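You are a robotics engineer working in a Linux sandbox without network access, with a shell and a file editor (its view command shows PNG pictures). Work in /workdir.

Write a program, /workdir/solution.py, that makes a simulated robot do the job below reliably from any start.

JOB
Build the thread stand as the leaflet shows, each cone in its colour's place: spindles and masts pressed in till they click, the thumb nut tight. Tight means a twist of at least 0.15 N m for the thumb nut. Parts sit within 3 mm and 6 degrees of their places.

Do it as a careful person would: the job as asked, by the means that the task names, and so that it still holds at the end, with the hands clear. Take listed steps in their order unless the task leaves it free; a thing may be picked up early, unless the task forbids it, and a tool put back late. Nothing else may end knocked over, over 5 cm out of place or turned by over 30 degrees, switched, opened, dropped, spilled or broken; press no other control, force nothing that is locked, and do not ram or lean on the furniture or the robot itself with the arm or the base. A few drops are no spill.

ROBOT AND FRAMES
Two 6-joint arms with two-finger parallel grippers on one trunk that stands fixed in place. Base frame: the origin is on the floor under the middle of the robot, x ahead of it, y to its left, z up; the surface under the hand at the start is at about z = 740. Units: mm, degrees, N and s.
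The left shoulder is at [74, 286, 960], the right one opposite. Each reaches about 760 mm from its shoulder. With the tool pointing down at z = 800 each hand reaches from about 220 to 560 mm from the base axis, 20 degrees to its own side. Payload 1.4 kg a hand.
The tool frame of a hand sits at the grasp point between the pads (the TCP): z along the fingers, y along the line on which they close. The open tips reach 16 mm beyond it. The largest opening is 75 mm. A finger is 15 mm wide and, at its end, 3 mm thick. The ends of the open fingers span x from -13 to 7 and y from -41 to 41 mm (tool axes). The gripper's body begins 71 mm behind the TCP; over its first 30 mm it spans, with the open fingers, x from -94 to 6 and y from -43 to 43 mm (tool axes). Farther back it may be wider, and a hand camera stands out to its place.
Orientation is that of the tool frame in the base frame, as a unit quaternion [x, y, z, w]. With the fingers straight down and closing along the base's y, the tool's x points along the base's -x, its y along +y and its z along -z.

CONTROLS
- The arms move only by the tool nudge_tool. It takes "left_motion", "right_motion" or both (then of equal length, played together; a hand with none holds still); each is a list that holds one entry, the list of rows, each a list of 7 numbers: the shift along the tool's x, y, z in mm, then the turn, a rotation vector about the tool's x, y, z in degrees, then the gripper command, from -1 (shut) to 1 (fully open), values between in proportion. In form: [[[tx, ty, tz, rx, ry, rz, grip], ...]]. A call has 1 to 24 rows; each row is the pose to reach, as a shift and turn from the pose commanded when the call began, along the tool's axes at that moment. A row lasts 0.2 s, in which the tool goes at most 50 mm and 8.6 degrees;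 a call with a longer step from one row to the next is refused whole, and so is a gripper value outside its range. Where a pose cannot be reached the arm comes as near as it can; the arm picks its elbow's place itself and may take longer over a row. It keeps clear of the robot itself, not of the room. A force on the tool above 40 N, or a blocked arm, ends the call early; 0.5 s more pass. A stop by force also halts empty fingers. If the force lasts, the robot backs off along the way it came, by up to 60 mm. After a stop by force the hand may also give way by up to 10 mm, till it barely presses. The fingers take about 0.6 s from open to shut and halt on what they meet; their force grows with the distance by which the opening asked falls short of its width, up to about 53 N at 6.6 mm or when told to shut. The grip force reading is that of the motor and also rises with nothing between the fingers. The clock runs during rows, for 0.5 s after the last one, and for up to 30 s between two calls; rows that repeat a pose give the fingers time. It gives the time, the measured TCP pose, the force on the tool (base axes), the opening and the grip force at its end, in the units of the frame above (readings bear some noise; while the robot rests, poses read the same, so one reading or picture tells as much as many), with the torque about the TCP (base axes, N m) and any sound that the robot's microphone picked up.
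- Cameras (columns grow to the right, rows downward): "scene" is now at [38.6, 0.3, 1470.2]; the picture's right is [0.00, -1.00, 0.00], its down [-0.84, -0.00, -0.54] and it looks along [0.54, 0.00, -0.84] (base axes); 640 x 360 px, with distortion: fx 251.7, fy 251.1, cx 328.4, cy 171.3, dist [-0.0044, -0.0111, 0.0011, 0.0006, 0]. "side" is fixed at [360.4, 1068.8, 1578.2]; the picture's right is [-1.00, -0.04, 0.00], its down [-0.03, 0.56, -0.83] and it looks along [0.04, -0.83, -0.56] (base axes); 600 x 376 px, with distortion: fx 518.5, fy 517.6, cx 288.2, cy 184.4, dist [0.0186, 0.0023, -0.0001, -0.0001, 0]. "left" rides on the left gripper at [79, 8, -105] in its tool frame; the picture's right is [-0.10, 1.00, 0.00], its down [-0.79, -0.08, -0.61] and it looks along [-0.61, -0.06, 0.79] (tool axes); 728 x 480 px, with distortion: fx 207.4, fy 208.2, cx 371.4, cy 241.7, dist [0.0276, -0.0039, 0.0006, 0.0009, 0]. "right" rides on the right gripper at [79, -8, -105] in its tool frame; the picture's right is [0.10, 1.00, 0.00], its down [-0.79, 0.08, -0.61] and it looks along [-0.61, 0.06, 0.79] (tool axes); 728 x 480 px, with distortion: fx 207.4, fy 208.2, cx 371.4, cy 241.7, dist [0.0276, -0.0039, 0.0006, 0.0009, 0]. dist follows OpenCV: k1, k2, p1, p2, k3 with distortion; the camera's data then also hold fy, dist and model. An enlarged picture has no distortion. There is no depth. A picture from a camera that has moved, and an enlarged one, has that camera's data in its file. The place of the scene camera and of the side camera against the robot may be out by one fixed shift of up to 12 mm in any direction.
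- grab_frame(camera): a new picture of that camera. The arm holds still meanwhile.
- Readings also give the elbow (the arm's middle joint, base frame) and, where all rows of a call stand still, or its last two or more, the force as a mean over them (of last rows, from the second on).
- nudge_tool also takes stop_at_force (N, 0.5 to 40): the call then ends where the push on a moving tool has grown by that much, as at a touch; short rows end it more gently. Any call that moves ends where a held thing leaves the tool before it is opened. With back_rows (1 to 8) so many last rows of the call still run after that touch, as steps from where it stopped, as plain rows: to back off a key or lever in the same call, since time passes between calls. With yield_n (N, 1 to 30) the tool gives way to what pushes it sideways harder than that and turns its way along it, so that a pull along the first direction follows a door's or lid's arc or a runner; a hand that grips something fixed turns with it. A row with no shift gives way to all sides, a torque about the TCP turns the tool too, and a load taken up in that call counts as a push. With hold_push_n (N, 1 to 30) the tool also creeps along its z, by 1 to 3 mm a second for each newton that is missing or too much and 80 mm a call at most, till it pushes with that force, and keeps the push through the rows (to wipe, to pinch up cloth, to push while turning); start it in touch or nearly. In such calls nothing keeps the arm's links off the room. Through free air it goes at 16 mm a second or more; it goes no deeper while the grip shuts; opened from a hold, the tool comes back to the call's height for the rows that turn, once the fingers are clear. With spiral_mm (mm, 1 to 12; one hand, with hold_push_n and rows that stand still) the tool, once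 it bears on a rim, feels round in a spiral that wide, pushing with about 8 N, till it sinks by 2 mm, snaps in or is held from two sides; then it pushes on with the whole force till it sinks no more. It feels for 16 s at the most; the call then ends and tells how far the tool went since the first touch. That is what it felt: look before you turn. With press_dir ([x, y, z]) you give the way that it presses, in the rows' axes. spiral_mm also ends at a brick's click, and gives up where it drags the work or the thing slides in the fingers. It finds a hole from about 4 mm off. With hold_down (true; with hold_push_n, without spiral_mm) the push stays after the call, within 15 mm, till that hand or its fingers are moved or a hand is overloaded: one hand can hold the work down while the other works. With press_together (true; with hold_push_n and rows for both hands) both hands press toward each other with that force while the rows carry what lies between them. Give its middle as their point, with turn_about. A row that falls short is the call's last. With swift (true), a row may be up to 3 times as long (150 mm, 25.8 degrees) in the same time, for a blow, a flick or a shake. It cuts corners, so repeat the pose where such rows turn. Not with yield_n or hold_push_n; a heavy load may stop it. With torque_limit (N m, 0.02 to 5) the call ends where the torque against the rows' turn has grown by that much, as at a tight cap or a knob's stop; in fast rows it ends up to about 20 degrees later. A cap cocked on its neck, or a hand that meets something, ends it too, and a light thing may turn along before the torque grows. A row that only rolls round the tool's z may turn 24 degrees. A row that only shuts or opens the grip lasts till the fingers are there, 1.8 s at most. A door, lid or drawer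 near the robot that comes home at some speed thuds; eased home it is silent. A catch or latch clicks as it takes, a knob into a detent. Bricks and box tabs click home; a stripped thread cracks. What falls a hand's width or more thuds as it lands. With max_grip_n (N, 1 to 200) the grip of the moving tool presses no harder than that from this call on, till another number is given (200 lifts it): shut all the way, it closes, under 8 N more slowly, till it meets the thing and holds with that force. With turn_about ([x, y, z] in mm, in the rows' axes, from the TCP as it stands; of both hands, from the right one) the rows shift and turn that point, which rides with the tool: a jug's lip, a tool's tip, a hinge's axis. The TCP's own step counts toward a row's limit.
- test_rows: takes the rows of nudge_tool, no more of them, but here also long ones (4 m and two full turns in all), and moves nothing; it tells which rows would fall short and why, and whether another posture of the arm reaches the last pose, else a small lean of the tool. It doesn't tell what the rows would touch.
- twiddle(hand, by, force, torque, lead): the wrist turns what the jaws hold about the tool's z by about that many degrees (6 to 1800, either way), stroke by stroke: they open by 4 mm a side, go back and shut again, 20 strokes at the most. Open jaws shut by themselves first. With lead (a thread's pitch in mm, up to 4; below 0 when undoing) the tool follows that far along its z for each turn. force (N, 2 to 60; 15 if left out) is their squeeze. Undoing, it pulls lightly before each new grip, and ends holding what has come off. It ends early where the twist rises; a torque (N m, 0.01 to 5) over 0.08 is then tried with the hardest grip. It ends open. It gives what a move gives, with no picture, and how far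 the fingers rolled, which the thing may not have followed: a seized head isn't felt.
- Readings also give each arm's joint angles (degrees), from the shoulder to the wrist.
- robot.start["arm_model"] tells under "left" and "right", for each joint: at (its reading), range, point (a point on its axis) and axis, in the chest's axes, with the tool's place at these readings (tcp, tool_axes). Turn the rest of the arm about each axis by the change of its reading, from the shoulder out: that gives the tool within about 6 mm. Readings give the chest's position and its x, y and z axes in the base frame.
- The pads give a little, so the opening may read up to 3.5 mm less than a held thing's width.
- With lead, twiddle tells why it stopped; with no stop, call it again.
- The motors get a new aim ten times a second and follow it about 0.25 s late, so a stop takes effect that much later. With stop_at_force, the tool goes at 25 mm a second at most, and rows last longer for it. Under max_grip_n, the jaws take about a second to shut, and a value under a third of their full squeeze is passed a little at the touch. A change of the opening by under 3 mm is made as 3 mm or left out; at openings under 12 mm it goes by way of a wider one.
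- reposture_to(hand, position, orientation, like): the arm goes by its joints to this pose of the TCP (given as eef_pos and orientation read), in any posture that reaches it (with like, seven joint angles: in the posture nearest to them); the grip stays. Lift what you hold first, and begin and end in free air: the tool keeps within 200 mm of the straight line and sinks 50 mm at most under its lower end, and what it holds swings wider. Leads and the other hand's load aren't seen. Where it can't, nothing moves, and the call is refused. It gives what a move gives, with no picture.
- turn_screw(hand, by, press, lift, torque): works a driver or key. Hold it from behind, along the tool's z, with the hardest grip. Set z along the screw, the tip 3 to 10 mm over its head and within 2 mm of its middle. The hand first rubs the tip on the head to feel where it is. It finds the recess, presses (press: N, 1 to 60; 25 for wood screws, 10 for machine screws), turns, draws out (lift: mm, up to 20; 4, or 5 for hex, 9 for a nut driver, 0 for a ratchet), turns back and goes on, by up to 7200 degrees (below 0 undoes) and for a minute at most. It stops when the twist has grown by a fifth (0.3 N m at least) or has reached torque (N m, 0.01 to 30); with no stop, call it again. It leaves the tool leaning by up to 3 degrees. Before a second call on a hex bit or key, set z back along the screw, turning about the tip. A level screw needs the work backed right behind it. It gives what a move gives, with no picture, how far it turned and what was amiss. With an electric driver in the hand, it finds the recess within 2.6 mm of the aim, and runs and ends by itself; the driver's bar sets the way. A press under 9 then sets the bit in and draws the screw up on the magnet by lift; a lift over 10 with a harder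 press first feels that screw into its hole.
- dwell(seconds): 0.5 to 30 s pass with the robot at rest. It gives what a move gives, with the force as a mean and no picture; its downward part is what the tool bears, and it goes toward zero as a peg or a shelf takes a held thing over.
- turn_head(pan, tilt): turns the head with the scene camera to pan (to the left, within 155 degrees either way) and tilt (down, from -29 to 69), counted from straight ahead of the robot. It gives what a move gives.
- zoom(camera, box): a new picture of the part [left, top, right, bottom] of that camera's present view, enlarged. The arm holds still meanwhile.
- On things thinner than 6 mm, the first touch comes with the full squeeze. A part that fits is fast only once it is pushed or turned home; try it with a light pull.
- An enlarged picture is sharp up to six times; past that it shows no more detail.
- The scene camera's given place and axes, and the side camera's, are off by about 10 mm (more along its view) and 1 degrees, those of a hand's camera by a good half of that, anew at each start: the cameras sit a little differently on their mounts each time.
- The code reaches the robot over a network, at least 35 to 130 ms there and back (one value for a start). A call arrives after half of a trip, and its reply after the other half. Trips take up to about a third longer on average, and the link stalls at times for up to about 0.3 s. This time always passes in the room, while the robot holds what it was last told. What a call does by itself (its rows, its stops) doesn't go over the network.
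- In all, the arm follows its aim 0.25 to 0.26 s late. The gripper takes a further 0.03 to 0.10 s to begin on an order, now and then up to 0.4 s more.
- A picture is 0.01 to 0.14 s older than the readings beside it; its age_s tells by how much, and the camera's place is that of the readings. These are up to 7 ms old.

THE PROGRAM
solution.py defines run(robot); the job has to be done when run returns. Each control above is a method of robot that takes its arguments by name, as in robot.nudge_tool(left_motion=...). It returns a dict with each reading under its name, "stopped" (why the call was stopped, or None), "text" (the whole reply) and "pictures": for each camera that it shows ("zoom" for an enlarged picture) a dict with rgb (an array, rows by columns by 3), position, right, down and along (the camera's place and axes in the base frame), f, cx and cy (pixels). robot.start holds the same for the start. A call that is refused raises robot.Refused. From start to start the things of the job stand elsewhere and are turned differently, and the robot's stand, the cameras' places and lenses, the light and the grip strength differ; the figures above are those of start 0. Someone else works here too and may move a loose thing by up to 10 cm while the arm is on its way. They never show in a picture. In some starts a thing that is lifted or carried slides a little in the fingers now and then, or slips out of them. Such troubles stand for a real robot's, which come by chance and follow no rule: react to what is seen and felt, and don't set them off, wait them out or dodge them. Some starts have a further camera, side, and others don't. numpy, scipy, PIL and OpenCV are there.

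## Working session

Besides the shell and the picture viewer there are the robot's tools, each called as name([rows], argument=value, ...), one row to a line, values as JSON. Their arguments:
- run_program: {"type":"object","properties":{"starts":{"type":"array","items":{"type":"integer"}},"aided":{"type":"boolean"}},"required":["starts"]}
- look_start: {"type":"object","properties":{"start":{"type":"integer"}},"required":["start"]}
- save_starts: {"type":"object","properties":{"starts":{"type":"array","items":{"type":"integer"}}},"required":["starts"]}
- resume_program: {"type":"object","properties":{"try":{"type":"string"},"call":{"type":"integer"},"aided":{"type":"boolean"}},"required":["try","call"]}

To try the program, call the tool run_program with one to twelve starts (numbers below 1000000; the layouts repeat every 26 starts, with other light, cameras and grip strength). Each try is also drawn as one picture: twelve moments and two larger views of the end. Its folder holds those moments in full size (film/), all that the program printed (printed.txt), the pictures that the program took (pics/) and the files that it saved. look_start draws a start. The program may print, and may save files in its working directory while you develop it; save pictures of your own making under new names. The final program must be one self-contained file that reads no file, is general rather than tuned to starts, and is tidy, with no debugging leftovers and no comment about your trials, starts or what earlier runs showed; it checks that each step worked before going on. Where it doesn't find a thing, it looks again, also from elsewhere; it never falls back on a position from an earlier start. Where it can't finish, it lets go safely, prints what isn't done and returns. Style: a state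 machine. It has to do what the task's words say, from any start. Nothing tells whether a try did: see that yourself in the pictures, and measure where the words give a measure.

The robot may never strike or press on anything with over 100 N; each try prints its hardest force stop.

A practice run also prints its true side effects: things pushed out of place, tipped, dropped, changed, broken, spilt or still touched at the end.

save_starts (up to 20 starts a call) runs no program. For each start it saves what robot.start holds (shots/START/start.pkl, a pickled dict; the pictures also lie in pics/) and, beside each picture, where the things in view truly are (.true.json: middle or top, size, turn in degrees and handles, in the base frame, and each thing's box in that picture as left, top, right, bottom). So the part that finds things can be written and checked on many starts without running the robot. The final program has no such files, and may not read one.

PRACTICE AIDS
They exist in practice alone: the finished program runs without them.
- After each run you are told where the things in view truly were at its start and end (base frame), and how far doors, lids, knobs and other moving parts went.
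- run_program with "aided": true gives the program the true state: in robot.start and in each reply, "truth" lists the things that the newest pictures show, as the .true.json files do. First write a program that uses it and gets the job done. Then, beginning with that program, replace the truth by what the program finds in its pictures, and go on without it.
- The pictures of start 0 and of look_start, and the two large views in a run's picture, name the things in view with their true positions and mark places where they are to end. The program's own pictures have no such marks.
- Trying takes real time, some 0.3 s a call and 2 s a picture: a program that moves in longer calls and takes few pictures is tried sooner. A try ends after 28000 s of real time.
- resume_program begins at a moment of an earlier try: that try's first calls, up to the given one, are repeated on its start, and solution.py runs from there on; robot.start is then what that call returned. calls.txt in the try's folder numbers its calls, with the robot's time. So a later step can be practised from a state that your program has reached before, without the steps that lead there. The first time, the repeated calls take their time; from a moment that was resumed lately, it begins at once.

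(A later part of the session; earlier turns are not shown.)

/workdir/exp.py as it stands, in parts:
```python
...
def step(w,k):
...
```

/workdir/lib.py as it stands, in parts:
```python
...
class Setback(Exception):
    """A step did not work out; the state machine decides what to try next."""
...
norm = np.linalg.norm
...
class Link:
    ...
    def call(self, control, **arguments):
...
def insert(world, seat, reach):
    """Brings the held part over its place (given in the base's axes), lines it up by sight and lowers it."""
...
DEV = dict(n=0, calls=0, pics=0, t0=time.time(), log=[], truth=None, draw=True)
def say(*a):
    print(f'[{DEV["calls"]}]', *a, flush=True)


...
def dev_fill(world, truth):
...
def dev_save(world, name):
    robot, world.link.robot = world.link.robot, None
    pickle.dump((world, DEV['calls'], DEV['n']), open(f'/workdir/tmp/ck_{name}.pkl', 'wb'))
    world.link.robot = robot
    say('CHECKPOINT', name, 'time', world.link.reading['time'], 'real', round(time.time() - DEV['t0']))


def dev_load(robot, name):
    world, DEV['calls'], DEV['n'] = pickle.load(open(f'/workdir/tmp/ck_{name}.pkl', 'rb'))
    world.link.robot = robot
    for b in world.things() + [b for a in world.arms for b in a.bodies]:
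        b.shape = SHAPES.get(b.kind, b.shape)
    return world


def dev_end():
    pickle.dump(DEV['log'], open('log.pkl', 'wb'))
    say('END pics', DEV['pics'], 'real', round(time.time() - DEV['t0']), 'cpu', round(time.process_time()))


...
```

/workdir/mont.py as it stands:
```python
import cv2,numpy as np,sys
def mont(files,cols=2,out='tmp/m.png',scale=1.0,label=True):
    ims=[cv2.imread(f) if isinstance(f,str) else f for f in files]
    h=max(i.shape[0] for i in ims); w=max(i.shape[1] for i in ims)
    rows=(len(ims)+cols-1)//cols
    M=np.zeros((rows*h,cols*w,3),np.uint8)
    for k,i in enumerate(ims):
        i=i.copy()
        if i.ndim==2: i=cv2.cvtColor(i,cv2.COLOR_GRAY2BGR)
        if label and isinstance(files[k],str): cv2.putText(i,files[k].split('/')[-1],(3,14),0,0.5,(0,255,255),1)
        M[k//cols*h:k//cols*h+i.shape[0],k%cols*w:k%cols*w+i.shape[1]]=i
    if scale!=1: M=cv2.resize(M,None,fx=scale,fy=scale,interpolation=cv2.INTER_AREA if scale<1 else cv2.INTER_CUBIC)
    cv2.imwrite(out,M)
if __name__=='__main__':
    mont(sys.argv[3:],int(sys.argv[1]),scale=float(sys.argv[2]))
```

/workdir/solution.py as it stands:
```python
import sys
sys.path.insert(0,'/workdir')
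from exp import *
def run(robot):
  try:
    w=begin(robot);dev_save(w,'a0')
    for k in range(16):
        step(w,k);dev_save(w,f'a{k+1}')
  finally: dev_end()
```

```bash
cd /workdir && cat src/45_robot.py src/50_world.py
```

```text
# ---------------------------------------------------------------- the robot

OPEN = 75.0


def finger_balls():
    """Centres and radii of balls that fill a finger whose inner face is y = 0."""
    balls = []
    for z, back, thick in ((14.4, -6, 2.4), (10, -9, 3), (5, -13.5, 4), (0, -18, 5), (-6, -23.5, 6), (-13, -30, 7),
                           (-21, -37, 10), (-30, -45, 14), (-41, -56, 19), (-56, -70, 24)):
        r = thick / 2
        count = int(np.ceil((6.3 - back - thick) / max(thick, 5))) + 1
        balls += [(x, r, z, r) for x in np.linspace(back + r, 6.3 - r, count)]
    return np.array(balls)


def palm_balls():
    x, y, z = grid(np.linspace(-89, 1, 8), np.linspace(-38, 38, 7), (-72, -84, -96))
    shell = (z == -72) | (x == 1) | (np.abs(y) == 38)
    motor = [(-44, 0, z, 34) for z in (-120, -150, -180)]
    stick = [(x, 0, -112, 8) for x in (15, 30, 45, 60)]
    return np.vstack([np.c_[x, y, z, np.full(len(x), 6.0)][shell], motor, stick])


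FINGER_BALLS, PALM_BALLS = finger_balls(), palm_balls()


class Link:
    """Passes calls to the robot and its readings on to the arms."""

    def __init__(self, robot):
        self.robot = robot
        self.reading = robot.start
        self.heard = []
        self.arms = [Arm(self, 'left', 1), Arm(self, 'right', -1)]

    def call(self, control, **arguments):
        try:
            reply = getattr(self.robot, control)(**arguments)
        except self.robot.Refused as refusal:
            raise Setback(f'{control} was refused: {refusal}') from None
        dev_call(self, control, arguments, reply)  #DEV
        self.heard += [line for line in reply['text'].splitlines() if line.startswith('heard')]
        if 'left_eef_pos' in reply:
            self.reading = reply
            for arm in self.arms:
                arm.update()
        return reply


class Camera:
    def __init__(self, link, name, eye):
        self.link, self.name, self.eye = link, name, eye
        self.field = View(link.reading['pictures'][name], eye)

    def whole(self):
        return View(self.link.call('grab_frame', camera=self.name)['pictures'][self.name], self.eye)

    def closeup(self, points, border=0.0):
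        """An enlarged picture of these points and so many millimetres round them."""
        uv, depth = self.field.project(points)
        size = self.field.size
        border = border * self.field.f[0] / max(depth.min(), 50)
        low, high = np.clip(uv.min(0) - border, 0, size), np.clip(uv.max(0) + border, 0, size)
        half = size / 2 * np.clip(((high - low) / size).max(), 1 / 6, 1)
        if half[0] > 0.42 * size[0]:
            return self.whole()
        middle = np.clip((low + high) / 2, half, size - half)
        box = [float(v) for v in (*(middle - half), *(middle + half))]
        return View(self.link.call('zoom', camera=self.name, box=box)['pictures']['zoom'], self.eye)


class Arm:
    """One arm: its readings, its true pose as far as known, and its motions."""

    def __init__(self, link, name, side):
        self.link, self.name, self.side = link, name, side
        self.q = self.joints()
        mount = inv(self.read_pose()) @ camera_pose(link.reading['pictures'][name])
        self.model = Calibration(side, mount, self.q)
        self.order = self.q.copy()
        self.adrift = True
        self.droop = np.zeros(6)
        self.rubbing = np.zeros(6)
        self.grip = 1.0
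        self.load = None
        self.eye = Body('lens', np.eye(4))
        self.tool = Body('palm', np.eye(4), self.eye)
        self.fingers = [Body(kind, np.eye(4), self.tool) for kind in ('finger', 'thumb')]
        self.camera = Camera(link, name, self.eye)
        self.update()

    def read(self, what):
        return np.array(self.link.reading[f'{self.name}_{what}'], float)

    def read_pose(self):
        return frame(Rotation.from_quat(self.read('orientation')).as_matrix(), self.read('eef_pos'))

    def joints(self):
        """The joint angles, made finer by the other readings."""
        q = self.read('joint angles')[[0, 1, 3, 4, 5, 6]]
        tool, points, _ = skeleton(self.side, q)
        elbow = jacobian(self.side, q, points[2])[:3] * (1, 1, 0, 0, 0, 0)
        J = np.vstack([np.eye(6), jacobian(self.side, q, tool[:3, 3]), elbow])
        misfit = np.r_[np.zeros(6), change(tool, self.read_pose()), self.read('elbow') - points[2]]
        noise = np.repeat([0.03, 0.1, 0.05, 0.1], [6, 3, 3, 3])
        return q + np.linalg.lstsq(J / noise[:, None], misfit / noise, rcond=None)[0]

    def update(self):
        self.q = self.joints()
        self.gap = float(self.read('finger_gap'))
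        self.eye.pose = self.model.camera(self.q)
        self.tool.local = inv(self.model.mount())
        for finger, side in zip(self.fingers, (1, -1)):
            finger.local = shift(y=side * self.gap / 2)

    def torques(self):
        """The joints' torques against the outside, in N m."""
        J = jacobian(self.side, self.q, self.read('eef_pos'))
        return -(J[:3].T @ self.read('ft_force') * 0.18 / np.pi + J[3:].T @ self.read('torque'))

    @property
    def bodies(self):
        return [self.eye, self.tool, *self.fingers]

    def limbs(self):
        """The arm's links as bodies."""
        points = skeleton(self.side, self.q)[1]
        cube = np.array(list(itertools.product((-38, 38), repeat=3)))
        return [Body('limb', np.eye(4), shape=Shape().solid(np.vstack([a + cube, b + cube])))
                for a, b in zip(points[1:4], points[2:5])]

    def hand_balls(self, gap):
        """Balls (centre and radius, tool axes) that fill the hand at this opening."""
        finger = FINGER_BALLS + (0, gap / 2, 0, 0)
        lens = np.r_[apply(self.model.mount(), (0, 0, -8)), 19]
        return np.vstack([finger, finger * (1, -1, 1, 1), PALM_BALLS, lens])

    def balls(self, q, gap, carried=None):
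        """World balls of arm, hand and load (points in tool axes) for each of the postures q."""
        hand = self.hand_balls(gap)
        if carried is not None:
            hand = np.vstack([hand, np.c_[carried, np.zeros(len(carried))]])
        joints = skeleton(self.side, q)[1]
        limb = [joints[:, k] + (joints[:, k + 1] - joints[:, k]) * t
                for k, count in ((2, 6), (3, 2)) for t in np.linspace(0, 1, count)]
        centres = np.concatenate([apply(self.model.tool(q), hand[:, :3]), np.stack(limb, 1)], 1)
        return centres, np.r_[hand[:, 3], np.full(len(limb), 42.0)]

    def play(self, orders, **options):
        """Sends joint orders, one for each row."""
        for first in range(0, len(orders), 24):
            rows = orders[first:first + 24]
            steps = inv(forward(self.side, self.order)) @ forward(self.side, rows)
            steps = np.c_[steps[:, :3, 3], rotvec(steps[:, :3, :3]), np.full(len(rows), self.grip)]
            reply = self.link.call('nudge_tool', **{f'{self.name}_motion': [steps.tolist()]}, **options)
            self.order = rows[-1].copy()
            if reply['stopped'] or 'out of reach' in reply['text']:
                self.order = self.q + self.droop
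                self.adrift = True
                raise Setback(f'the {self.name} arm was stopped: {reply["stopped"] or "out of reach"}')

    def anchor(self):
        """In free air, makes sure that the robot's commanded pose is the one that the rows count from."""
        self.order = np.clip(self.q, LOWEST, HIGHEST)
        pose = forward(self.side, self.order)
        self.link.call('reposture_to', hand=self.name, position=pose[:3, 3].tolist(),
                       orientation=Rotation.from_matrix(pose[:3, :3]).as_quat().tolist(),
                       like=np.insert(self.order, 2, 0).tolist())
        self.droop = np.zeros(6)
        self.adrift = False

    def paced(self, waypoints, pace):
        """Postures along the waypoints, a row apart at this pace (mm a row), with a gentle start and end."""
        dense = [waypoints[:1]]
        for a, b in zip(waypoints, waypoints[1:]):
            dense.append(np.linspace(a, b, int(np.abs(b - a).max()) + 2)[1:])
        dense = np.vstack(dense)
        tools = forward(self.side, dense)
        step = change(tools[:-1], tools[1:])
        effort = np.max([norm(step[:, :3], axis=1), 5.2 * norm(step[:, 3:], axis=1),
                         4.5 * np.abs(np.diff(dense, axis=0)).max(1)], axis=0)
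        way = np.r_[0, np.cumsum(effort + 1e-9)] / pace
        count = int(way[-1]) + 3
        stride = np.minimum(1, np.minimum(np.arange(1, count + 1), np.arange(count, 0, -1)) / 2)
        marks = np.cumsum(stride) / stride.sum() * way[-1]
        return np.stack([np.interp(marks, way, column) for column in dense.T], 1)

    def follow(self, waypoints, pace=38.0, free=True):
        """Goes through these postures, making up for the joints' droop and friction."""
        path = self.paced(np.vstack([self.q, waypoints]), pace)
        steps = np.diff(np.vstack([self.q, path]), axis=0)
        orders = []
        for q, step in zip(path, steps):
            self.rubbing = np.clip(self.rubbing + step / 0.15, -1, 1)
            orders.append(q + self.droop + FRICTION_LAG * self.rubbing)
        self.play(np.array(orders + orders[-1:]))
        if free:
            trust = np.clip(0.4 + np.abs(steps.sum(0)).max() / 40, 0, 0.8)
            self.droop = np.clip(self.droop + trust * (path[-1] - self.q), -1.5, 1.5)

    def line(self, pose, start=None):
        """Postures that take the tool straight to this pose."""
        start = self.tool.pose if start is None else start
        d = change(start, pose)
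        return self.model.solve(between(start, pose, int(max(norm(d[:3]) / 8, norm(d[3:]) / 3)) + 1))

    def glide(self, pose, pace=12.0, free=True):
        path = self.line(pose)
        if slack(path).min() < -3:
            raise Setback(f'the {self.name} arm cannot reach')
        self.follow(path, pace, free)

    def miss(self, pose, point):
        """How far a point that rides with the tool is from where this tool pose would put it."""
        return apply(pose @ inv(self.tool.pose), point) - point

    def settle(self, pose, point=None, within=1.0, tries=4):
        """Corrects the tool's pose till the point, as it rides with the tool, is near enough to its place."""
        local = np.zeros(3) if point is None else apply(inv(self.tool.pose), point)
        for _ in range(tries):
            if norm(self.miss(pose, apply(self.tool.pose, local)) * (1, 1, 0.6)) < within:
                return True
            self.glide(pose)
        return norm(self.miss(pose, apply(self.tool.pose, local)) * (1, 1, 0.6)) < within

    def open(self, width=OPEN):
        self.grip = float(np.clip(2 * width / OPEN - 1, -1, 1))
        self.play(np.array([self.order] * 2))

    def shut(self, force):
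        self.grip = -1.0
        self.play(np.array([self.order] * 3), max_grip_n=force)

    def lean(self, force, point, torque=(0, 0, 0), about_posture=None):
        """Orders the joints so that their springs put this force (N, at the point) and torque on the work."""
        q = self.q if about_posture is None else about_posture
        J = jacobian(self.side, q, point)
        effort = J[:3].T @ np.asarray(force, float) * 0.18 / np.pi + J[3:].T @ np.asarray(torque, float)
        orders = self.paced(np.array([self.order, q + self.droop + effort / STIFFNESS]), 10.0)
        self.play(np.vstack([orders, orders[-1:]]))
# ---------------------------------------------------------------- the scene as far as it is known

BASE_PLAY = spread((1.0, 1.0, 0.02), (0.01, 0.01, 0.4))


class World:
    def __init__(self, link):
        self.link = link
        self.arms = link.arms
        self.room = [Body('table', shift(z=TABLE_TOP)), Body('trunk', np.eye(4))]
        self.mat = self.base = None
        self.fixtures = []
        self.parts = []
        self.clutter = []
        self.dice = np.random.default_rng(0)

    def other(self, arm):
        return self.arms[arm is self.arms[0]]

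    def things(self):
        return [b for b in (self.mat, self.base, *self.fixtures, *self.parts, *self.clutter) if b]

    def scenery(self, eye):
        """What may hide something from this eye."""
        bodies = self.things()
        for arm in self.arms:
            bodies += [b for b in arm.bodies if b is not eye]
            if arm.eye is not eye:
                bodies += arm.limbs()
        return bodies

    def obstacles(self, arm, but=()):
        other = self.other(arm)
        bodies = [*self.room, *self.things(), *other.bodies, *other.limbs()]
        return [b for b in bodies if b not in but and not b.rides(arm.eye)]

    def landmarks(self):
        return [self.mat, self.base, *self.fixtures, *(p for p in self.parts if p.parent is self.base)]

    def fit(self, views, bodies, free):
        pairs = [(v, b) for v in views for b in bodies]
        return Fit(pairs, free, self.scenery)

    def locate(self, views, play=BASE_PLAY):
        """Finds the hand cameras that took these views, and the base, by the landmarks in them."""
        arms = [a for a in self.arms if any(v.eye is a.eye for v in views)]
        slopes = [a.model.expect(a.q) for a in arms]
        for arm in arms:
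            arm.update()
        free = {a.eye: a.model.doubt(H) for a, H in zip(arms, slopes)}
        fit = self.fit(views, self.landmarks(), {**free, self.base: play}).search().refine()
        support, count = fit.support()
        dev_fit('locate', fit)  #DEV
        good = support > 0.45 and count > 20
        if good:
            for arm, H in zip(arms, slopes):
                arm.model.learn(H, *fit.outcome(arm.eye))
        else:
            fit.move(-fit.offset)
        for arm in arms:
            arm.update()
        return good

    def gauge(self, views, part, doubt, least=0.5):
        """Corrects a part's pose by these views; tells whether they show it."""
        before, found = part.local, []
        for phase in (0, 11, 22, -11) if part.kind == 'holder' else (0,):
            part.local = before @ spin(phase)
            fit = self.fit(views, [part], {part: doubt}).search().refine()
            support, count = fit.support()
            found.append((support * (count >= 12), part.local))
        support, pose = max(found, key=lambda entry: entry[0])
        part.local = pose  #DEV
        dev_fit(part.kind, fit)  #DEV
        part.local = pose if support >= least else before
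        return support >= least

    def find_fingers(self, arm):
        """Finds the hand camera's place on the hand by the open fingers."""
        tips = apply(arm.tool.pose, [(x, y, z) for y in (-42, 42) for x, z in ((6, 16), (-30, -15), (6, -30))])
        view = arm.camera.closeup(tips, 12)
        H = np.eye(len(arm.model.values))[Calibration.MOUNT]
        view.eye = Body('lens', arm.model.mount())
        fingers = [Body(f.kind, f.local) for f in arm.fingers]
        fit = Fit([(view, f) for f in fingers], {view.eye: arm.model.doubt(H)}).search().refine()
        dev_fit('fingers', fit)  #DEV
        if fit.support()[0] < 0.5:
            return False
        arm.model.learn(H, *fit.outcome(view.eye))
        arm.update()
        return True

    def room_at(self, arm, q, gap=None, carried=None, but=()):
        """The arm's clearance in each of the postures q."""
        if carried is None and arm.load:
            carried = apply(inv(arm.tool.pose) @ arm.load.pose, arm.load.shape.beads)
        return clearance(*arm.balls(np.atleast_2d(q), arm.gap if gap is None else gap, carried),
                         self.obstacles(arm, but))

    def route(self, arm, goal, margin=14.0):
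        """Waypoints that lead to the goal posture clear of everything, or None."""
        ends = np.array([arm.q, goal])
        spare = np.minimum(self.room_at(arm, ends) - 1.5, margin)

        def passable(a, b):
            path = np.linspace(a, b, int(np.abs(b - a).max() / 1.5) + 2)
            near = norm(path[:, None] - ends, axis=2)
            return (self.room_at(arm, path) > np.minimum((spare + 0.6 * near).min(1), margin)).all()

        if passable(*ends):
            return ends[1:]
        share = np.clip(self.dice.uniform(-0.5, 1.5, (90, 1)), 0, 1)
        detour = self.dice.uniform((-12, -50, -25, -25, -20, -20), (12, 0, 40, 25, 20, 20), (90, 6))
        vias = ends[0] + share * (ends[1] - ends[0]) + detour * self.dice.uniform(0.15, 1, (90, 1))
        vias = vias[slack(vias) > 2]
        nodes = np.vstack([ends, vias[self.room_at(arm, vias) > margin + 5]])
        cost = norm((nodes[:, None] - nodes) * (1, 1, 1, 0.6, 0.5, 0.3), axis=2) + 10
        cost[0, 1] = cost[1, 0] = np.inf
        proven = set()
        for _ in range(150):
            length, before = dijkstra(cost, indices=1, return_predecessors=True)
            if not np.isfinite(length[0]):
                break
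            chain = [0]
            while chain[-1] != 1:
                chain.append(before[chain[-1]])
            for leg in zip(chain, chain[1:]):
                if leg not in proven and not passable(*nodes[list(leg)]):
                    cost[leg] = cost[leg[::-1]] = np.inf
                    break
                proven.add(leg)
            else:
                return nodes[chain[1:]]
        return None

    def travel(self, arm, goal):
        waypoints = self.route(arm, goal) if slack(goal) > -3 else None
        if waypoints is None:
            raise Setback(f'no free way for the {arm.name} arm')
        arm.follow(waypoints, 26.0 if arm.load else 38.0)
        if arm.adrift:
            arm.anchor()
            arm.follow([goal])

    def make_way(self, arm, tools):
        """Parks the other arm if it is too near to these tool poses."""
        other = self.other(arm)
        q = arm.model.solve(np.array(tools))
        if slack(q).min() < -3:
            raise Setback(f'the {arm.name} arm cannot reach')
        if clearance(*arm.balls(q, OPEN), [*other.bodies, *other.limbs()]).min() < 25 or self.route(arm, q[0]) is None:
            self.park(other)

    def park(self, arm):
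        self.travel(arm, inverse(arm.side, frame(aimed(40 * arm.side, 65), (270, 500 * arm.side, 1030))))

    def lookouts(self, arm, points, across=None, count=2500):
        """Postures from which the arm's camera sees the points, the best first; if asked, from across a direction."""
        centre, draw = points.mean(0), self.dice.uniform
        towards = bearing(centre - ROOT * (1, arm.side, 1)) + draw(-85, 85, count)
        dip, distance = draw(5, 55, count), draw(140, 300, count)
        R = aimed(towards + draw(-35, 35, count), draw(15, 85, count), draw(-45, 45, count) * draw(0, 2, count))
        eyes = centre - aimed(towards, dip)[:, :, 2] * distance[:, None]
        q = np.vstack([arm.q, arm.model.solve(frame(R, eyes - R @ arm.model.mount()[:3, 3]))])
        q = q[(slack(q) > 4) | (np.arange(len(q)) == 0)]
        cameras = arm.model.camera(q)
        local = apply(inv(cameras), points)
        framed = (np.abs(local[..., :2]) < local[..., 2:] * (1.3, 0.9)).all((1, 2))
        sight = centre - cameras[:, :3, 3]
        cost = norm(sight, axis=1) / 150 + np.sqrt(norm(q - arm.q, axis=1)) / 12 + angle(sight, cameras[:, :3, 2]) / 60
        if across is not None:
            cost += 4 * (unit(sight) @ unit(across)) ** 2 + 2 * unit(sight)[:, 2] ** 2
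        others = [b for b in self.scenery(arm.eye) if not b.rides(arm.eye)]
        own = [b for b in self.scenery(arm.eye) if b.rides(arm.eye)]
        for k in np.flatnonzero(framed)[np.argsort(cost[framed])][:250]:
            back = arm.eye.pose @ inv(cameras[k])
            lost = hidden(cameras[k, :3, 3], points, others, -0.3) | hidden(arm.eye.at, apply(back, points), own, 4)
            if lost.mean() < 0.26 and self.room_at(arm, q[k])[0] > 24:
                yield q[k]

    def watch(self, arm, points, across=None):
        """Takes the arm to a lookout on the points; tells whether there is one."""
        for q in itertools.islice(self.lookouts(arm, points, across), 3):
            if np.array_equal(q, arm.q):
                return True
            if self.route(arm, q) is not None:
                self.travel(arm, q)
                return True
        return False
```

```bash
cd /workdir && cat src/55_plan.py src/60_steps.py src/95_dev.py
```

```text
# ---------------------------------------------------------------- choosing grips

def lying(foot_radius, top_radius, length):
    """The pose of a tapered part on its side."""
    slope = np.degrees(np.arctan2(foot_radius - top_radius, length))
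    return frame(about(1, 90 + slope), (0, 0, foot_radius * np.cos(np.radians(slope))))


def capsized(height):
    return frame(about(1, 180), (0, 0, height))


class Kind:
    """How parts of one kind are held, how they may rest, and how they go into their places.

    A hold is a point on the part, the bearing from which the fingers come, the part's width there,
    the point between the fingers that meets it, and a price.
    """

    def __init__(self, name, turn, holds, pitch, force, rests, lead, within, drop=0.0, snaps=False):
        self.name = name
        self.spins = spin(np.arange(0, 360, turn))
        self.round = turn < 90
        self.holds, self.pitch, self.force, self.rests = holds, pitch, force, rests
        self.lead, self.within, self.drop, self.snaps = lead, within, drop, snaps

    def grips(self):
        """Tool poses in the part's axes, their widths and their prices."""
        part, found = [Body(self.name, np.eye(4))], []
        for point, azimuth, width, pad, price in self.holds:
            pitch = self.pitch + np.arange(-180, 180, 7.5)
            R = aimed(azimuth, pitch)
            tools = frame(R, np.subtract(point, R @ np.array(pad, float)))
            finger = FINGER_BALLS + (0, width / 2 + 7, 0, 0)
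            balls = np.vstack([finger, finger * (1, -1, 1, 1), PALM_BALLS, (84, 0, -111, 28)])
            free = clearance(apply(tools, balls[:, :3]), balls[:, 3], part) > 1
            prices = price + np.minimum(((pitch - self.pitch) / 22) ** 2, 5)
            found += [(t, width, p) for t, p in zip(tools[free], prices[free])]
        return tuple(np.array(x) for x in zip(*found))


FLAT = np.eye(4)
DEEP, MIDWAY, TIP = (-2, 0, 2), (0, 0, 7), (2, 0, 11)
GUIDE_HOLDS = [(point, azimuth + way, width, pad, price) for way in (0, 180) for point, azimuth, width, pad, price in (
    ((0, 0, 11), 0, 23.5, MIDWAY, 0), ((-30, 0, 8), 0, 15.2, TIP, 1.5),
    ((-SOCKET_X, -30, 8), 90, 18, TIP, 4), ((-SOCKET_X, 30, 8), 90, 18, TIP, 4))]
KINDS = {kind.name: kind for kind in (
    Kind('spindle', 10, [((0, 0, 52), 0, 8, DEEP, 0), ((0, 0, 52), 0, 8, (3, 0, 13), 3)],
         pitch=50, force=200, rests=[frame(about(1, 92), (0, 0, 7.3))], lead=14, within=1.1, snaps=True),
    Kind('dish', 10, [((0, 0, 8.5), 0, 58, TIP, 0), ((-7, 0, 8.5), 0, 57, TIP, 4)],
         pitch=45, force=20, rests=[FLAT, capsized(11)], lead=86, within=2.0, drop=24),
    Kind('holder', 11.25, [((0, 0, 32), 0, 29, DEEP, 0), ((0, 0, 30), 0, 28, MIDWAY, 1.5)],
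         pitch=45, force=25, rests=[FLAT, lying(15.9, 12.6, 40), capsized(45)], lead=83, within=1.5, drop=24),
    Kind('cone', 10, [((0, 0, 72), 0, 44, DEEP, 0), ((0, 0, 55), 0, 47, DEEP, 1), ((0, 0, 86), 0, 42, MIDWAY, 2)],
         pitch=40, force=25, rests=[FLAT, lying(27.9, 19.6, 96)], lead=83, within=2.5, drop=6),
    Kind('black mast', 90, [((0, 0, 118), 0, 18, DEEP, 0), ((0, 0, 122), 0, 18, MIDWAY, 1), ((0, 0, 80), 0, 18, TIP, 3)],
         pitch=42, force=200, rests=[frame(about(1, 90), (0, 0, 9))], lead=22.5, within=1.0, snaps=True),
    Kind('silver mast', 90, [((0, 0, 55), 0, 16, DEEP, 0), ((0, 0, 80), 0, 16, DEEP, 1), ((0, 0, 65), 0, 16, TIP, 3)],
         pitch=42, force=200, rests=[frame(about(1, 90), (0, 0, 8))], lead=22.5, within=1.0, snaps=True),
    Kind('guide', 360, GUIDE_HOLDS,
         pitch=45, force=40, rests=[FLAT, frame(about(1, 184), (0, 0, 15.8))], lead=36.3, within=1.0),
    Kind('collar', 10, [((0, 0, 5.5), 0, 22, TIP, 0), ((0, 0, 6), 0, 22, (3, 0, 13), 2)],
         pitch=45, force=25, rests=[FLAT], lead=20.5, within=0.7, drop=6),
    Kind('nut', 10, [((0, 0, 10.5), 0, 25, (1, 0, 9), 0)],
         pitch=45, force=25, rests=[FLAT, capsized(14.2)], lead=12.5, within=0.7),
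)}


def opening(width):
    return min(OPEN, width + 22)


class Reach:
    """One checked way to hold a part at a site: by which arm and grip, and from where the hand comes."""

    def __init__(self, arm, grip, width, tool, standoff, drop, price):
        self.arm, self.grip, self.width, self.tool = arm, grip, width, tool
        self.standoff, self.drop, self.price = standoff, drop, price


class Site:
    """A pose of a part, and the price of each way (arm and grip) to hold it there.

    The part leaves or enters the site straight along its axis by `lift`, or else straight up.
    """

    def __init__(self, world, part, pose, lift=0.0, drop=0.0):
        self.world, self.part, self.pose, self.drop = world, part, pose, drop
        self.rise = pose[:3, 2] * (lift + 10) if lift else EZ * 20
        kind = KINDS[part.kind]
        self.grips, self.widths, prices = kind.grips
        self.tools = pose @ kind.spins @ self.grips[:, None]
        self.prices = np.concatenate([self.estimate(arm) + prices[:, None] / 2 for arm in world.arms])
        self.price = self.prices.min(1)
        self.reaches = {}

    def estimate(self, arm):
        tools = self.tools
        outward = unit((self.pose[:3, 3] - ROOT * (1, arm.side, 1)) * (1, 1, 0))
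        likely = ((tools[..., 2, 2] < 0.05) & (np.abs(tools[..., 2, 1]) < 0.62) & (tools[..., :3, 2] @ outward > -0.6)
                  & (apply(tools, arm.model.mount()[:3, 3])[..., 2] > TABLE_TOP + 12))
        prices = np.full(tools.shape[:2], np.inf)
        if likely.any():
            q = arm.model.solve(np.stack([tools[likely], moved(tools[likely], self.rise)]))
            room = slack(q).min(0)
            price = (8 / (np.maximum(room, 0) + 2) + ((q[0, :, 4] - 90) / 60) ** 2 + (q[0, :, 5] / 130) ** 2
                     + (tools[likely][:, 2, 1] / 0.4) ** 2)
            prices[likely] = np.where(room > 0, price, np.inf)
        return prices

    def check(self, way):
        """Looks for a free approach for this way of holding, and settles its price."""
        arm, grip = self.world.arms[way // len(self.grips)], way % len(self.grips)
        spins = [k for k in np.argsort(self.prices[way]) if np.isfinite(self.prices[way, k])][:14]
        best = None
        for k in spins:
            if best and self.prices[way, k] >= best.price:
                break
            reach = self.approach(arm, grip, self.tools[grip, k], self.prices[way, k])
            if reach and (not best or reach.price < best.price):
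                best = reach
        self.reaches[way] = best
        self.price[way] = best.price if best else np.inf

    def approach(self, arm, grip, tool, price):
        width, other = self.widths[grip], self.world.other(arm)
        rest = [b for b in self.world.obstacles(arm, [self.part]) if b.kind != 'limb' and not b.rides(other.eye)]
        floors = [b for b in rest if b.kind in ('table', 'mat', 'base')]
        rest = [b for b in rest if b not in floors]

        def room(tools, gap, extra=()):
            q = arm.model.solve(np.array(tools))
            if slack(q).min() < 0:
                return -1.0
            balls = arm.balls(q, gap)
            if clearance(*balls, floors).min() < 0.4:
                return -1.0
            return clearance(*balls, [*rest, *extra]).min()

        for drop in np.arange(0, self.drop + 1, 3):
            low = moved(tool, unit(self.rise) * drop)
            gap = min(room([low], opening(width)), room([moved(tool, self.rise * t) for t in (0.5, 1)], width))
            if gap > 1.5:
                break
        else:
            return None
        itself = [Body(self.part.kind, self.pose)]
        for standoff in (-45 * tool[:3, 2], 40 * unit(EZ - tool[:3, 2]), 40 * EZ, -45 * unit(tool[:3, 2] * (1, 1, 0))):
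            way_in = room([moved(low, standoff * t) for t in (0.25, 0.5, 0.75, 1)], opening(width), itself)
            if way_in > 1.5:
                return Reach(arm, self.grips[grip], width, tool, standoff, drop, price + 6 / min(gap, way_in) + drop / 8)
        return None


def cheapest_chain(sites):
    """The ways and sites that take a part from the first site to the second; None if there are none."""
    count = len(sites)
    for _ in range(900):
        prices = np.array([site.price for site in sites]) + 4
        graph = np.full((count + prices.shape[1],) * 2, np.inf)
        graph[:count, count:], graph[count:, :count] = prices, prices.T
        length, after = dijkstra(graph, indices=1, return_predecessors=True)
        if not np.isfinite(length[0]):
            return None
        chain = [0]
        while chain[-1] != 1:
            chain.append(after[chain[-1]])
        links = [(sites[min(pair)], max(pair) - count) for pair in zip(chain, chain[1:])]
        unchecked = [(site, way) for site, way in links if way not in site.reaches]
        if not unchecked:
            return [(site, site.reaches[way]) for site, way in links]
        for site, way in unchecked:
            site.check(way)
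    return None


def spare_sites(world, part, count=60):
    """Free places within easy reach where the part could be put down for a new grip."""
    kind, draw = KINDS[part.kind], world.dice.uniform
    others = [b for b in world.things() if b not in (part, world.mat)]
    front = world.mat.at[0] - MAT_HALF[0]
    poses = []
    for rest in kind.rests[:2]:
        spots = np.c_[draw(front + 25, 620, 700), draw(-560, 560, 700), np.full(700, MAT_TOP)]
        tried = frame(about(2, draw(0, 360, 700)), spots) @ frame(p=-apply(rest, part.shape.ball[0]) * (1, 1, 0)) @ rest
        beads = apply(tried, part.shape.beads)
        beyond = (np.abs(apply(inv(world.mat.pose), beads)[..., :2]) - MAT_HALF).max(2)
        tried[beyond.min(1) > 0, 2, 3] -= MAT_TOP - TABLE_TOP
        flat = ((beyond.max(1) < -5) | (beyond.min(1) > 12)) & (beads[..., 0].min(1) > front + 5)
        room = clearance(beads, 0.0, others, 60.0)
        distance = norm(np.abs(spots[:, :2]) - ROOT[:2], axis=1)
        order = np.argsort(np.abs(distance - 380) / 4 - room + draw(0, 25, 700))
        share = 10 if kind.round and rest is FLAT else count
        poses += [tried[k] for k in order if flat[k] and room[k] > 14][:share]
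    return [Site(world, part, pose) for pose in poses]


def plan(world, part, seat):
    """The part's next move: how to take it, and where and how to put it."""
    kind = KINDS[part.kind]
    sites = [Site(world, part, part.pose, part.sunk), Site(world, part, seat, kind.lead, kind.drop)]
    chain = cheapest_chain(sites)
    if not chain or chain[0][1].price + chain[1][1].price > 13:
        chain = cheapest_chain(sites + spare_sites(world, part))
    return chain
# ---------------------------------------------------------------- handling

class Lost(Setback):
    """A part is not where it was thought to be."""


RESTING = spread((4, 4, 1), (2, 2, 3))
IN_HAND = spread(2.5, 4)
SEATED = spread((1.2, 1.2, 3), (2, 2, 1.5))


def nearest_tool(part, pose, grip, like):
    """The tool's pose with this grip on the part at this pose, spun as its symmetry allows to be most like another."""
    kind = KINDS[part.kind]
    tools = pose @ (spin(np.arange(360.0)) if kind.round else kind.spins) @ grip
    return tools[np.argmax((tools[:, :3, :3] * like[:3, :3]).sum((1, 2)))]


def carrying(arm, pose, like):
    """The tool's pose that brings its load to this pose."""
    return nearest_tool(arm.load, pose, inv(arm.load.pose) @ arm.tool.pose, like)


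def take(world, part, site, reach):
    """Looks at the part from close by, grips it and lifts it."""
    arm, kind = reach.arm, KINDS[part.kind]
    start = moved(reach.tool, reach.standoff)
    world.make_way(arm, [start, reach.tool])
    arm.grip = 2 * opening(reach.width) / OPEN - 1
    world.travel(arm, arm.model.solve(start))
    view = arm.camera.closeup(part.corners, 30)
    world.locate([view])
    if not world.gauge([view], part, RESTING):
        raise Lost(f'the {part.name} is not where it was seen')
    tool = nearest_tool(part, part.pose, reach.grip, reach.tool)
    say('take', part.name, desc(reach), 'shift', change(reach.tool, tool))  #DEV
    if norm(change(reach.tool, tool)[:3]) > 10:
        raise Setback(f'the {part.name} has shifted')
    near = moved(tool, reach.standoff * 0.6)
    arm.follow(np.vstack([arm.line(near), arm.line(tool, near)]), 14.0)
    arm.settle(tool, within=1.3, tries=3)
    arm.shut(kind.force)
    say('gap', arm.gap, 'miss', change(tool, arm.tool.pose))  #DEV
    if not -5 < arm.gap - reach.width < 4.5:
        back_off(arm, reach)
        raise Setback(f'the grip on the {part.name} missed')
    part.pose = moved(part.pose, arm.tool.pose[:3, 1] * apply(inv(arm.tool.pose), tool[:3, 3])[1] * -1)
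    part.attach(arm.eye)
    arm.load = part
    arm.glide(moved(arm.tool.pose, site.rise), 8.0, free=False)
    part.sunk = 0.0


def back_off(arm, reach):
    arm.open(opening(reach.width))
    arm.glide(moved(arm.tool.pose, reach.standoff), 16.0)


def sight(world, part, arms, points, doubt):
    """Pictures of the points by these arms correct the cameras' poses and the part's."""
    views = [arm.camera.closeup(points, 22) for arm in arms]
    world.locate(views)
    return world.gauge(views, part, doubt)


def wiggle(arm, tool, pivot, radius, twist=0.0):
    """Feels round in a spiral about this tool pose."""
    t = np.linspace(0, 1, 37)
    size = np.minimum(t * 1.25, (1 - t) * 5)
    poses = [moved(turned(tool, EZ * twist * s * np.sin(a * 0.07), pivot), heading(a * 10) * radius * s)
             for a, s in zip(t * 108, size)]
    path = arm.model.solve(np.array(poses))
    if slack(path).min() > -3:
        arm.follow(path, 1.0 + radius * 0.6, free=False)


def press(arm, part):
    """Pushes the held part straight down, harder and harder, till it snaps in."""
    posture, point = arm.q, part.at
    heard = len(arm.link.heard)
    for force in (8, 13, 18, 23, 28, 33):
        arm.lean(-EZ * force, point, about_posture=posture)
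        if any('snap' in sound or 'click' in sound for sound in arm.link.heard[heard:]):
            break
    say('pressed', force, arm.link.heard[heard:], arm.read('ft_force'))  #DEV
    arm.lean(-EZ, point, about_posture=posture)
    return any('snap' in sound or 'click' in sound for sound in arm.link.heard[heard:])


def insert(world, seat, reach):
    """Brings the held part over its place (given in the base's axes), lines it up by sight and lowers it."""
    arm = reach.arm
    part, other = arm.load, world.other(arm)
    kind = KINDS[part.kind]

    def tool_at(height):
        return carrying(arm, world.base.pose @ seat @ shift(z=height), reach.tool)

    def height():
        return apply(inv(world.base.pose @ seat), part.at)[2]

    def lower(level, spare):
        arm.glide(tool_at(level - spare), 12.0 if height() - level > 30 else 4.0, free=False)
        for radius in (2.5, 5.0):
            if height() < level + 2:
                break
            say('wiggle', radius, height())  #DEV
            wiggle(arm, tool_at(height() - 9), part.at, radius, 0 if kind.round else radius)
        say('lowered', level, change(world.base.pose @ seat, part.pose), arm.read('ft_force'))  #DEV
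        return height() < level + 2

    world.make_way(arm, [tool_at(kind.lead + 10), tool_at(reach.drop)])
    world.travel(arm, arm.model.solve(tool_at(kind.lead + 10)))
    entry = apply(world.base.pose @ seat, [(0, 0, kind.lead + z) for z in (1, 3, 5)])
    eyes = [arm]
    if kind.within < 1.8 and world.watch(other, entry, (entry[0] - arm.eye.at) * (1, 1, 0)):
        eyes.append(other)
    for _ in range(3):
        for _ in range(3):
            if not sight(world, part, eyes, np.vstack([entry, part.corners]), IN_HAND):
                raise Setback(f'the {part.name} cannot be made out in the hand')
            off = change(arm.tool.pose, tool_at(kind.lead + 2.5))
            arm.settle(tool_at(kind.lead + 2.5), part.at, kind.within * 0.7, 5)
            say('aligned', off, change(world.base.pose @ seat, part.pose))  #DEV
            if norm(off[:2]) < 6 and norm(off[3:]) < 4:
                break
        if part.kind == 'nut':
            return
        if lower(kind.lead - 6, 2) and lower(max(reach.drop, 3 * kind.snaps), 4 * kind.snaps + (reach.drop == 0)):
            if not kind.snaps or press(arm, part):
                return
        arm.glide(tool_at(kind.lead + 6), 8.0, free=False)
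    raise Setback(f'the {part.name} does not go into its place')


def let_go(world, reach, pose, parent=None):
    arm = reach.arm
    part = arm.load
    arm.open(opening(reach.width))
    arm.load = None
    part.attach(parent)
    part.pose = pose
    arm.glide(moved(arm.tool.pose, reach.standoff), 16.0)
import os, pickle, sys, time
np.set_printoptions(precision=2, suppress=True, linewidth=200)
DEV = dict(n=0, calls=0, pics=0, t0=time.time(), log=[], truth=None, draw=True)


def say(*a):
    print(f'[{DEV["calls"]}]', *a, flush=True)


def dev_call(link, control, arguments, reply):
    DEV['calls'] += 1
    DEV['pics'] += len(reply.get('pictures', {}))
    if reply.get('truth'):
        DEV['truth'] = reply['truth']
    known = ('time', 'left_', 'right_', 'chest', 'head', 'right joints', 'left joints', 'picture', 'truth')
    extra = [l for l in reply['text'].split('\n') if l and not l.startswith(known)]
    if extra and control not in ('zoom', 'grab_frame'):
        say('TEXT', control, ' | '.join(extra)[:400])
    DEV['log'].append((control, arguments, {k: v for k, v in reply.items() if k not in ('pictures', 'truth')}, [a.order.copy() for a in link.arms]))


def dev_fit(tag, fit):
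    DEV['n'] += 1
    traces = fit.traces(4)
    s, n = fit.support()
    say(f'fit{DEV["n"]} {tag} sup {s:.2f}/{n}', ' '.join(f'{m.kind}{fit.outcome(m)[0].round(1).tolist()}' for m in fit.movers).replace(', ', ' '))
    if not DEV['draw']:
        return
    os.makedirs('ov', exist_ok=True)
    for k, view in enumerate(dict.fromkeys(v for v, _ in fit.pairs)):
        im = view.rgb[:, :, ::-1].copy()
        for t in traces:
            if t.view is view:
                for uv, s in zip(t.uv, t.support()):
                    u, v = np.rint(uv).astype(int)
                    im[v:v + 2, u:u + 1] = (0, 255, 0) if s > .4 else (0, 0, 255)
        if view.size[0] == 728:
            im = im[::-1, ::-1].copy()
        cv2.imwrite(f'ov/{DEV["n"]:03d}_{k}_{tag.replace(" ", "")}.jpg', im, [1, 90])


def dev_world(robot):
    """A world filled from the true state."""
    world = World(Link(robot))
    truth = [t for t in robot.start['truth']]
    return world, truth


def dev_fill(world, truth):
    black = next(t['centre'] for t in truth if t['name'] == 'black mast')
    x, y = black[:2]
    world.mat = Body('mat', shift(x + 29.2, y + 200.2, MAT_TOP))
    world.base = Body('base', shift(x + 45.4, y + 200, MAT_TOP))
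    for t in truth:
        kind = {'cone dish': 'dish', 'cone holder': 'holder', 'thread guide': 'guide', 'spacer collar': 'collar'}.get(t['name'], t['name'])
        kind = 'cone' if 'thread cone' in kind else kind
        c = t['centre']
        b = Part(t['name'].replace(' thread', '') if kind == 'cone' else kind, shift(c[0], c[1], t['foot_top_z'][0]), {'spindle': 14, 'black mast': 22, 'silver mast': 22}.get(kind, 0))
        if 3 < t['tilt'] < 20 and kind == 'dish':
            rel = apply(inv(world.mat.pose), c)[:2]
            k = np.argmax(np.abs(rel) - MAT_HALF)
            b.pose = frame(rotation(np.cross(EZ, np.eye(3)[k] * np.sign(rel[k])) * t['tilt']), c) @ shift(z=-5.5)
        if kind == 'guide':
            b.pose = shift(c[0], c[1], t['foot_top_z'][0]) @ spin(t['yaw'] + 90) @ shift(32, 0, 0)
        world.parts.append(b)
        stand = {'spindle': 'spindle block', 'black mast': 'mast block', 'silver mast': 'mast block', 'collar': 'peg'}.get(kind)
        if stand:
            world.fixtures.append(Body(stand, shift(c[0], c[1], MAT_TOP)))


def dev_save(world, name):
    robot, world.link.robot = world.link.robot, None
    pickle.dump((world, DEV['calls'], DEV['n']), open(f'/workdir/tmp/ck_{name}.pkl', 'wb'))
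    world.link.robot = robot
    say('CHECKPOINT', name, 'time', world.link.reading['time'], 'real', round(time.time() - DEV['t0']))


def dev_load(robot, name):
    world, DEV['calls'], DEV['n'] = pickle.load(open(f'/workdir/tmp/ck_{name}.pkl', 'rb'))
    world.link.robot = robot
    for b in world.things() + [b for a in world.arms for b in a.bodies]:
        b.shape = SHAPES.get(b.kind, b.shape)
    return world


def dev_end():
    pickle.dump(DEV['log'], open('log.pkl', 'wb'))
    say('END pics', DEV['pics'], 'real', round(time.time() - DEV['t0']), 'cpu', round(time.process_time()))


def desc(r):
    z = r.tool[:3, 2]
    return f'{r.arm.name[0]} p{np.degrees(np.arcsin(-z[2])):.0f} az{bearing(z):.0f} d{r.drop:.0f} ${r.price:.1f}'
```

```bash
cd /workdir && cat build.py ov.py && tail -40 runs/013_start0/printed.txt && grep -E "python|Cpu" tmp/top.txt | head -20
```

```text
import glob,sys,re
def build(dev):
    out=[]
    for f in sorted(glob.glob('/workdir/src/*.py')):
        if f.endswith('_dev.py') and not dev: continue
        L=open(f).read().rstrip('\n').split('\n')
        if not dev: L=[l for l in L if not l.rstrip().endswith('#DEV')]
        out.append('\n'.join(L))
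    return '\n\n\n'.join(out)+'\n'
open('/workdir/lib.py','w').write(build(True))
if len(sys.argv)>1: open('/workdir/solution.py','w').write(build(sys.argv[1]=='dev'))
import sys,glob,cv2
from mont import mont
# ov.py RUN COLS SCALE n n n | pN for raw picture N | pl for last raw
run=glob.glob(f'/workdir/runs/{sys.argv[1]}*')[0];fs=[]
for a in sys.argv[4:]:
    if a[0]=='p':
        P=sorted(glob.glob(f'{run}/pics/*.png'),key=lambda f:int(f.split('/')[-1].split('_')[0]))
        sel=[P[int(a[1:])]] if a[1]=='-' else glob.glob(f'{run}/pics/{int(a[1:]):03d}_*.png')
        for f in sel:
            im=cv2.imread(f);im=im[::-1,::-1].copy() if im.shape[1]==728 else im
            cv2.putText(im,f.split('/')[-1],(3,14),0,0.5,(0,255,255),1);fs.append(im)
    elif a[0]=='f': fs+=sorted(glob.glob(f'{run}/film/*'))[int(a[1:]):][:1]
    else: fs+=sorted(glob.glob(f'{run}/ov/{int(a):03d}_*'))
mont(fs,int(sys.argv[2]),scale=float(sys.argv[3]))
[100] aligned [-0.08 -1.23 -8.18 -0.3  -0.16  0.8 ] [  0.4   -0.49  87.03  -0.03   0.16 -17.86]
[101] lowered 80 [ -0.25   0.71  76.11  -0.04   0.21 -17.94] [-3.1  1.7  0.7]
[102] wiggle 2.5 2.447938812875691
[103] lowered 0 [  0.8   -0.5   -0.7   -0.26  -0.15 -17.9 ] [-2.2  0.7  2.7]
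[106] fit31 locate sup 0.71/556 lens[-0.6 -0.1 0.1 0.0 0.1 -0.1] base[1.3 0.7 -0.0 -0.0 -0.0 -0.0]
[106] fit32 dish sup 0.69/367 dish[0.9 1.2 -0.1 -0.2 -0.1 0.1]
[106] SEATED dish True [-0.4   0.56 -0.09 -0.19 -0.08  0.15] time 210.5
[106] CHECKPOINT a4 time 210.5 real 229
[106] STEP 4 dish ['r p45 az70 d0 $1.1', 'r p45 az20 d0 $1.1']
[109] fit33 locate sup 0.91/106 lens[-0.0 -0.2 -0.4 -0.1 -0.0 -0.0] base[0.0 0.0 0.0 0.0 0.0 0.0]
[109] fit34 dish sup 0.67/333 dish[1.4 1.5 0.0 0.4 0.1 1.3]
[109] take dish r p45 az70 d0 $1.1 shift [ 1.47  1.39 -0.02  0.4   0.11  0.33]
[111] gap 56.9 miss [ 1.09 -0.83 -1.15 -0.3   0.04 -0.3 ]
[114] fit35 locate sup 0.83/355 lens[-0.4 0.5 0.0 0.2 0.1 0.3] base[-1.1 -0.5 -0.0 -0.0 0.0 -0.4]
[114] fit36 dish sup 0.64/353 dish[-0.2 0.0 0.3 -0.4 0.1 0.3]
[115] aligned [-0.03 -1.49 -7.21  0.42 -0.32  0.03] [  1.28  -0.03  88.7    0.33   0.   -48.11]
[116] lowered 80 [  0.12  -1.38  76.38  -0.09   0.06 -48.16] [-4.1 -2.5  0.6]
[117] lowered 0 [ -0.51   0.57  -1.03  -0.01  -0.02 -48.05] [ 0.2 -1.4 -0.3]
[120] fit37 locate sup 0.73/608 lens[0.2 -0.1 -0.1 0.0 0.0 -0.1] base[-1.6 1.1 0.0 -0.0 -0.0 0.2]
[120] fit38 dish sup 0.68/359 dish[-0.1 0.7 -0.5 0.1 -0.1 -0.3]
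[120] SEATED dish True [ 1.46 -0.34 -0.49  0.1  -0.1  -0.52] time 242.7
[120] CHECKPOINT a5 time 242.7 real 251
[120] STEP 5 dish ['l p46 az55 d0 $1.9', 'l p37 az-20 d0 $1.6']
[122] fit39 locate sup 0.96/49 lens[-0.4 1.0 0.3 0.3 -0.2 0.1] base[0.0 0.0 0.0 0.0 0.0 0.0]
[122] fit40 dish sup 0.16/304 dish[-3.6 3.0 -0.2 -2.8 0.2 -0.1]
[122] END pics 28 real 254 cpu 17
Traceback (most recent call last):
  File "solution.py", line 8, in run
    step(w,k);dev_save(w,f'a{k+1}')
    ~~~~^^^^^
  File "/workdir/exp.py", line 19, in step
    take(w,p,*c[0]);r=c[1][1];insert(w,seat,r)
    ~~~~^^^^^^^^^^^
  File "/workdir/lib.py", line 1474, in take
    raise Lost(f'the {part.name} is not where it was seen')
lib.Lost: the dish is not where it was seen
  443 root      20   0   21832  16128   5548 S   5.0   0.4   0:13.65 python3.13
  443 root      20   0   21832  16128   5548 S   5.0   0.4   0:14.07 python3.13
 2723 agent     20   0  420840 109416  56428 S  39.7   2.7   0:06.25 python3.13
 2723 agent     20   0  419196 107964  56428 R  99.3   2.6   0:09.22 python3.13
 2723 agent     20   0  440992 128820  56428 R  69.5   3.2   0:10.77 python3.13
 2723 agent     20   0  417668 105688  56428 S   5.0   2.6   0:10.95 python3.13
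 2723 agent     20   0  420300 108224  56428 R  99.3   2.7   0:12.12 python3.13
  443 root      20   0   21832  16128   5548 S   5.0   0.4   0:14.98 python3.13
  443 root      20   0   21832  16128   5548 S   5.0   0.4   0:15.21 python3.13
```

View /workdir/start0/pics/000_scene.png

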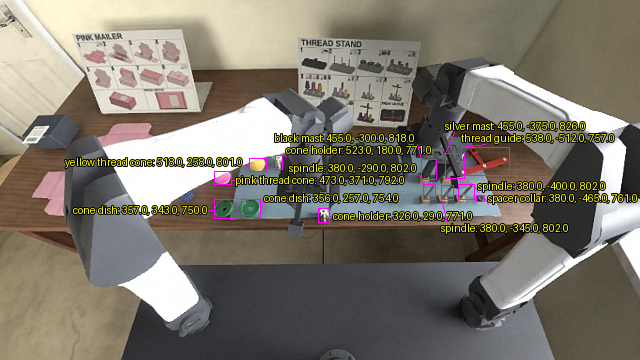

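View /workdir/start0/pics/000_side.png

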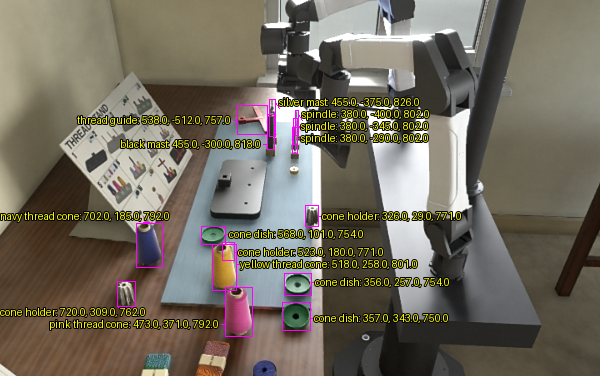

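```bash
cd /workdir && cat >> exp.py <<'EOF'
def refresh(w):
    w.link.call('grab_frame',camera='scene');T=list(DEV['truth'])
    try: w.link.call('grab_frame',camera='side');T+=[t for t in DEV['truth'] if not any(norm(np.subtract(t['centre'],u['centre']))<1 for u in T)]
    except Setback: pass
    class W: pass
    v=W();v.parts=[];v.fixtures=[]
    if not any(t['name']=='black mast' for t in T): T.append(dict(name='black mast',centre=[0,0,0],foot_top_z=[0,0],tilt=0))
    dev_fill(v,T)
    for p in w.parts:
        if p.parent: continue
        if not any(q.name==p.name and norm(q.at-p.at)<8 for q in v.parts):
            c=[q for q in v.parts if q.name==p.name and not any(r.name==p.name and norm(q.at-r.at)<8 for r in w.parts)]
            if c: q=min(c,key=lambda q:norm(q.at-p.at));say('MOVED',p.name,p.at,q.at);p.pose=q.pose
def tstep(w,k):
    for i in range(3):
        try: return step(w,k)
        except Lost as e: say('LOST',e);refresh(w)
    raise Setback('x')
EOF
cat > solution.py <<'EOF'
import sys
sys.path.insert(0,'/workdir')
from exp import *
def run(robot):
  try:
    w=dev_load(robot,'a5')
    for k in range(5,16):
        tstep(w,k);dev_save(w,f'a{k+1}')
  finally: dev_end()
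EOF
python3 build.py
```

```text
(no output)
```

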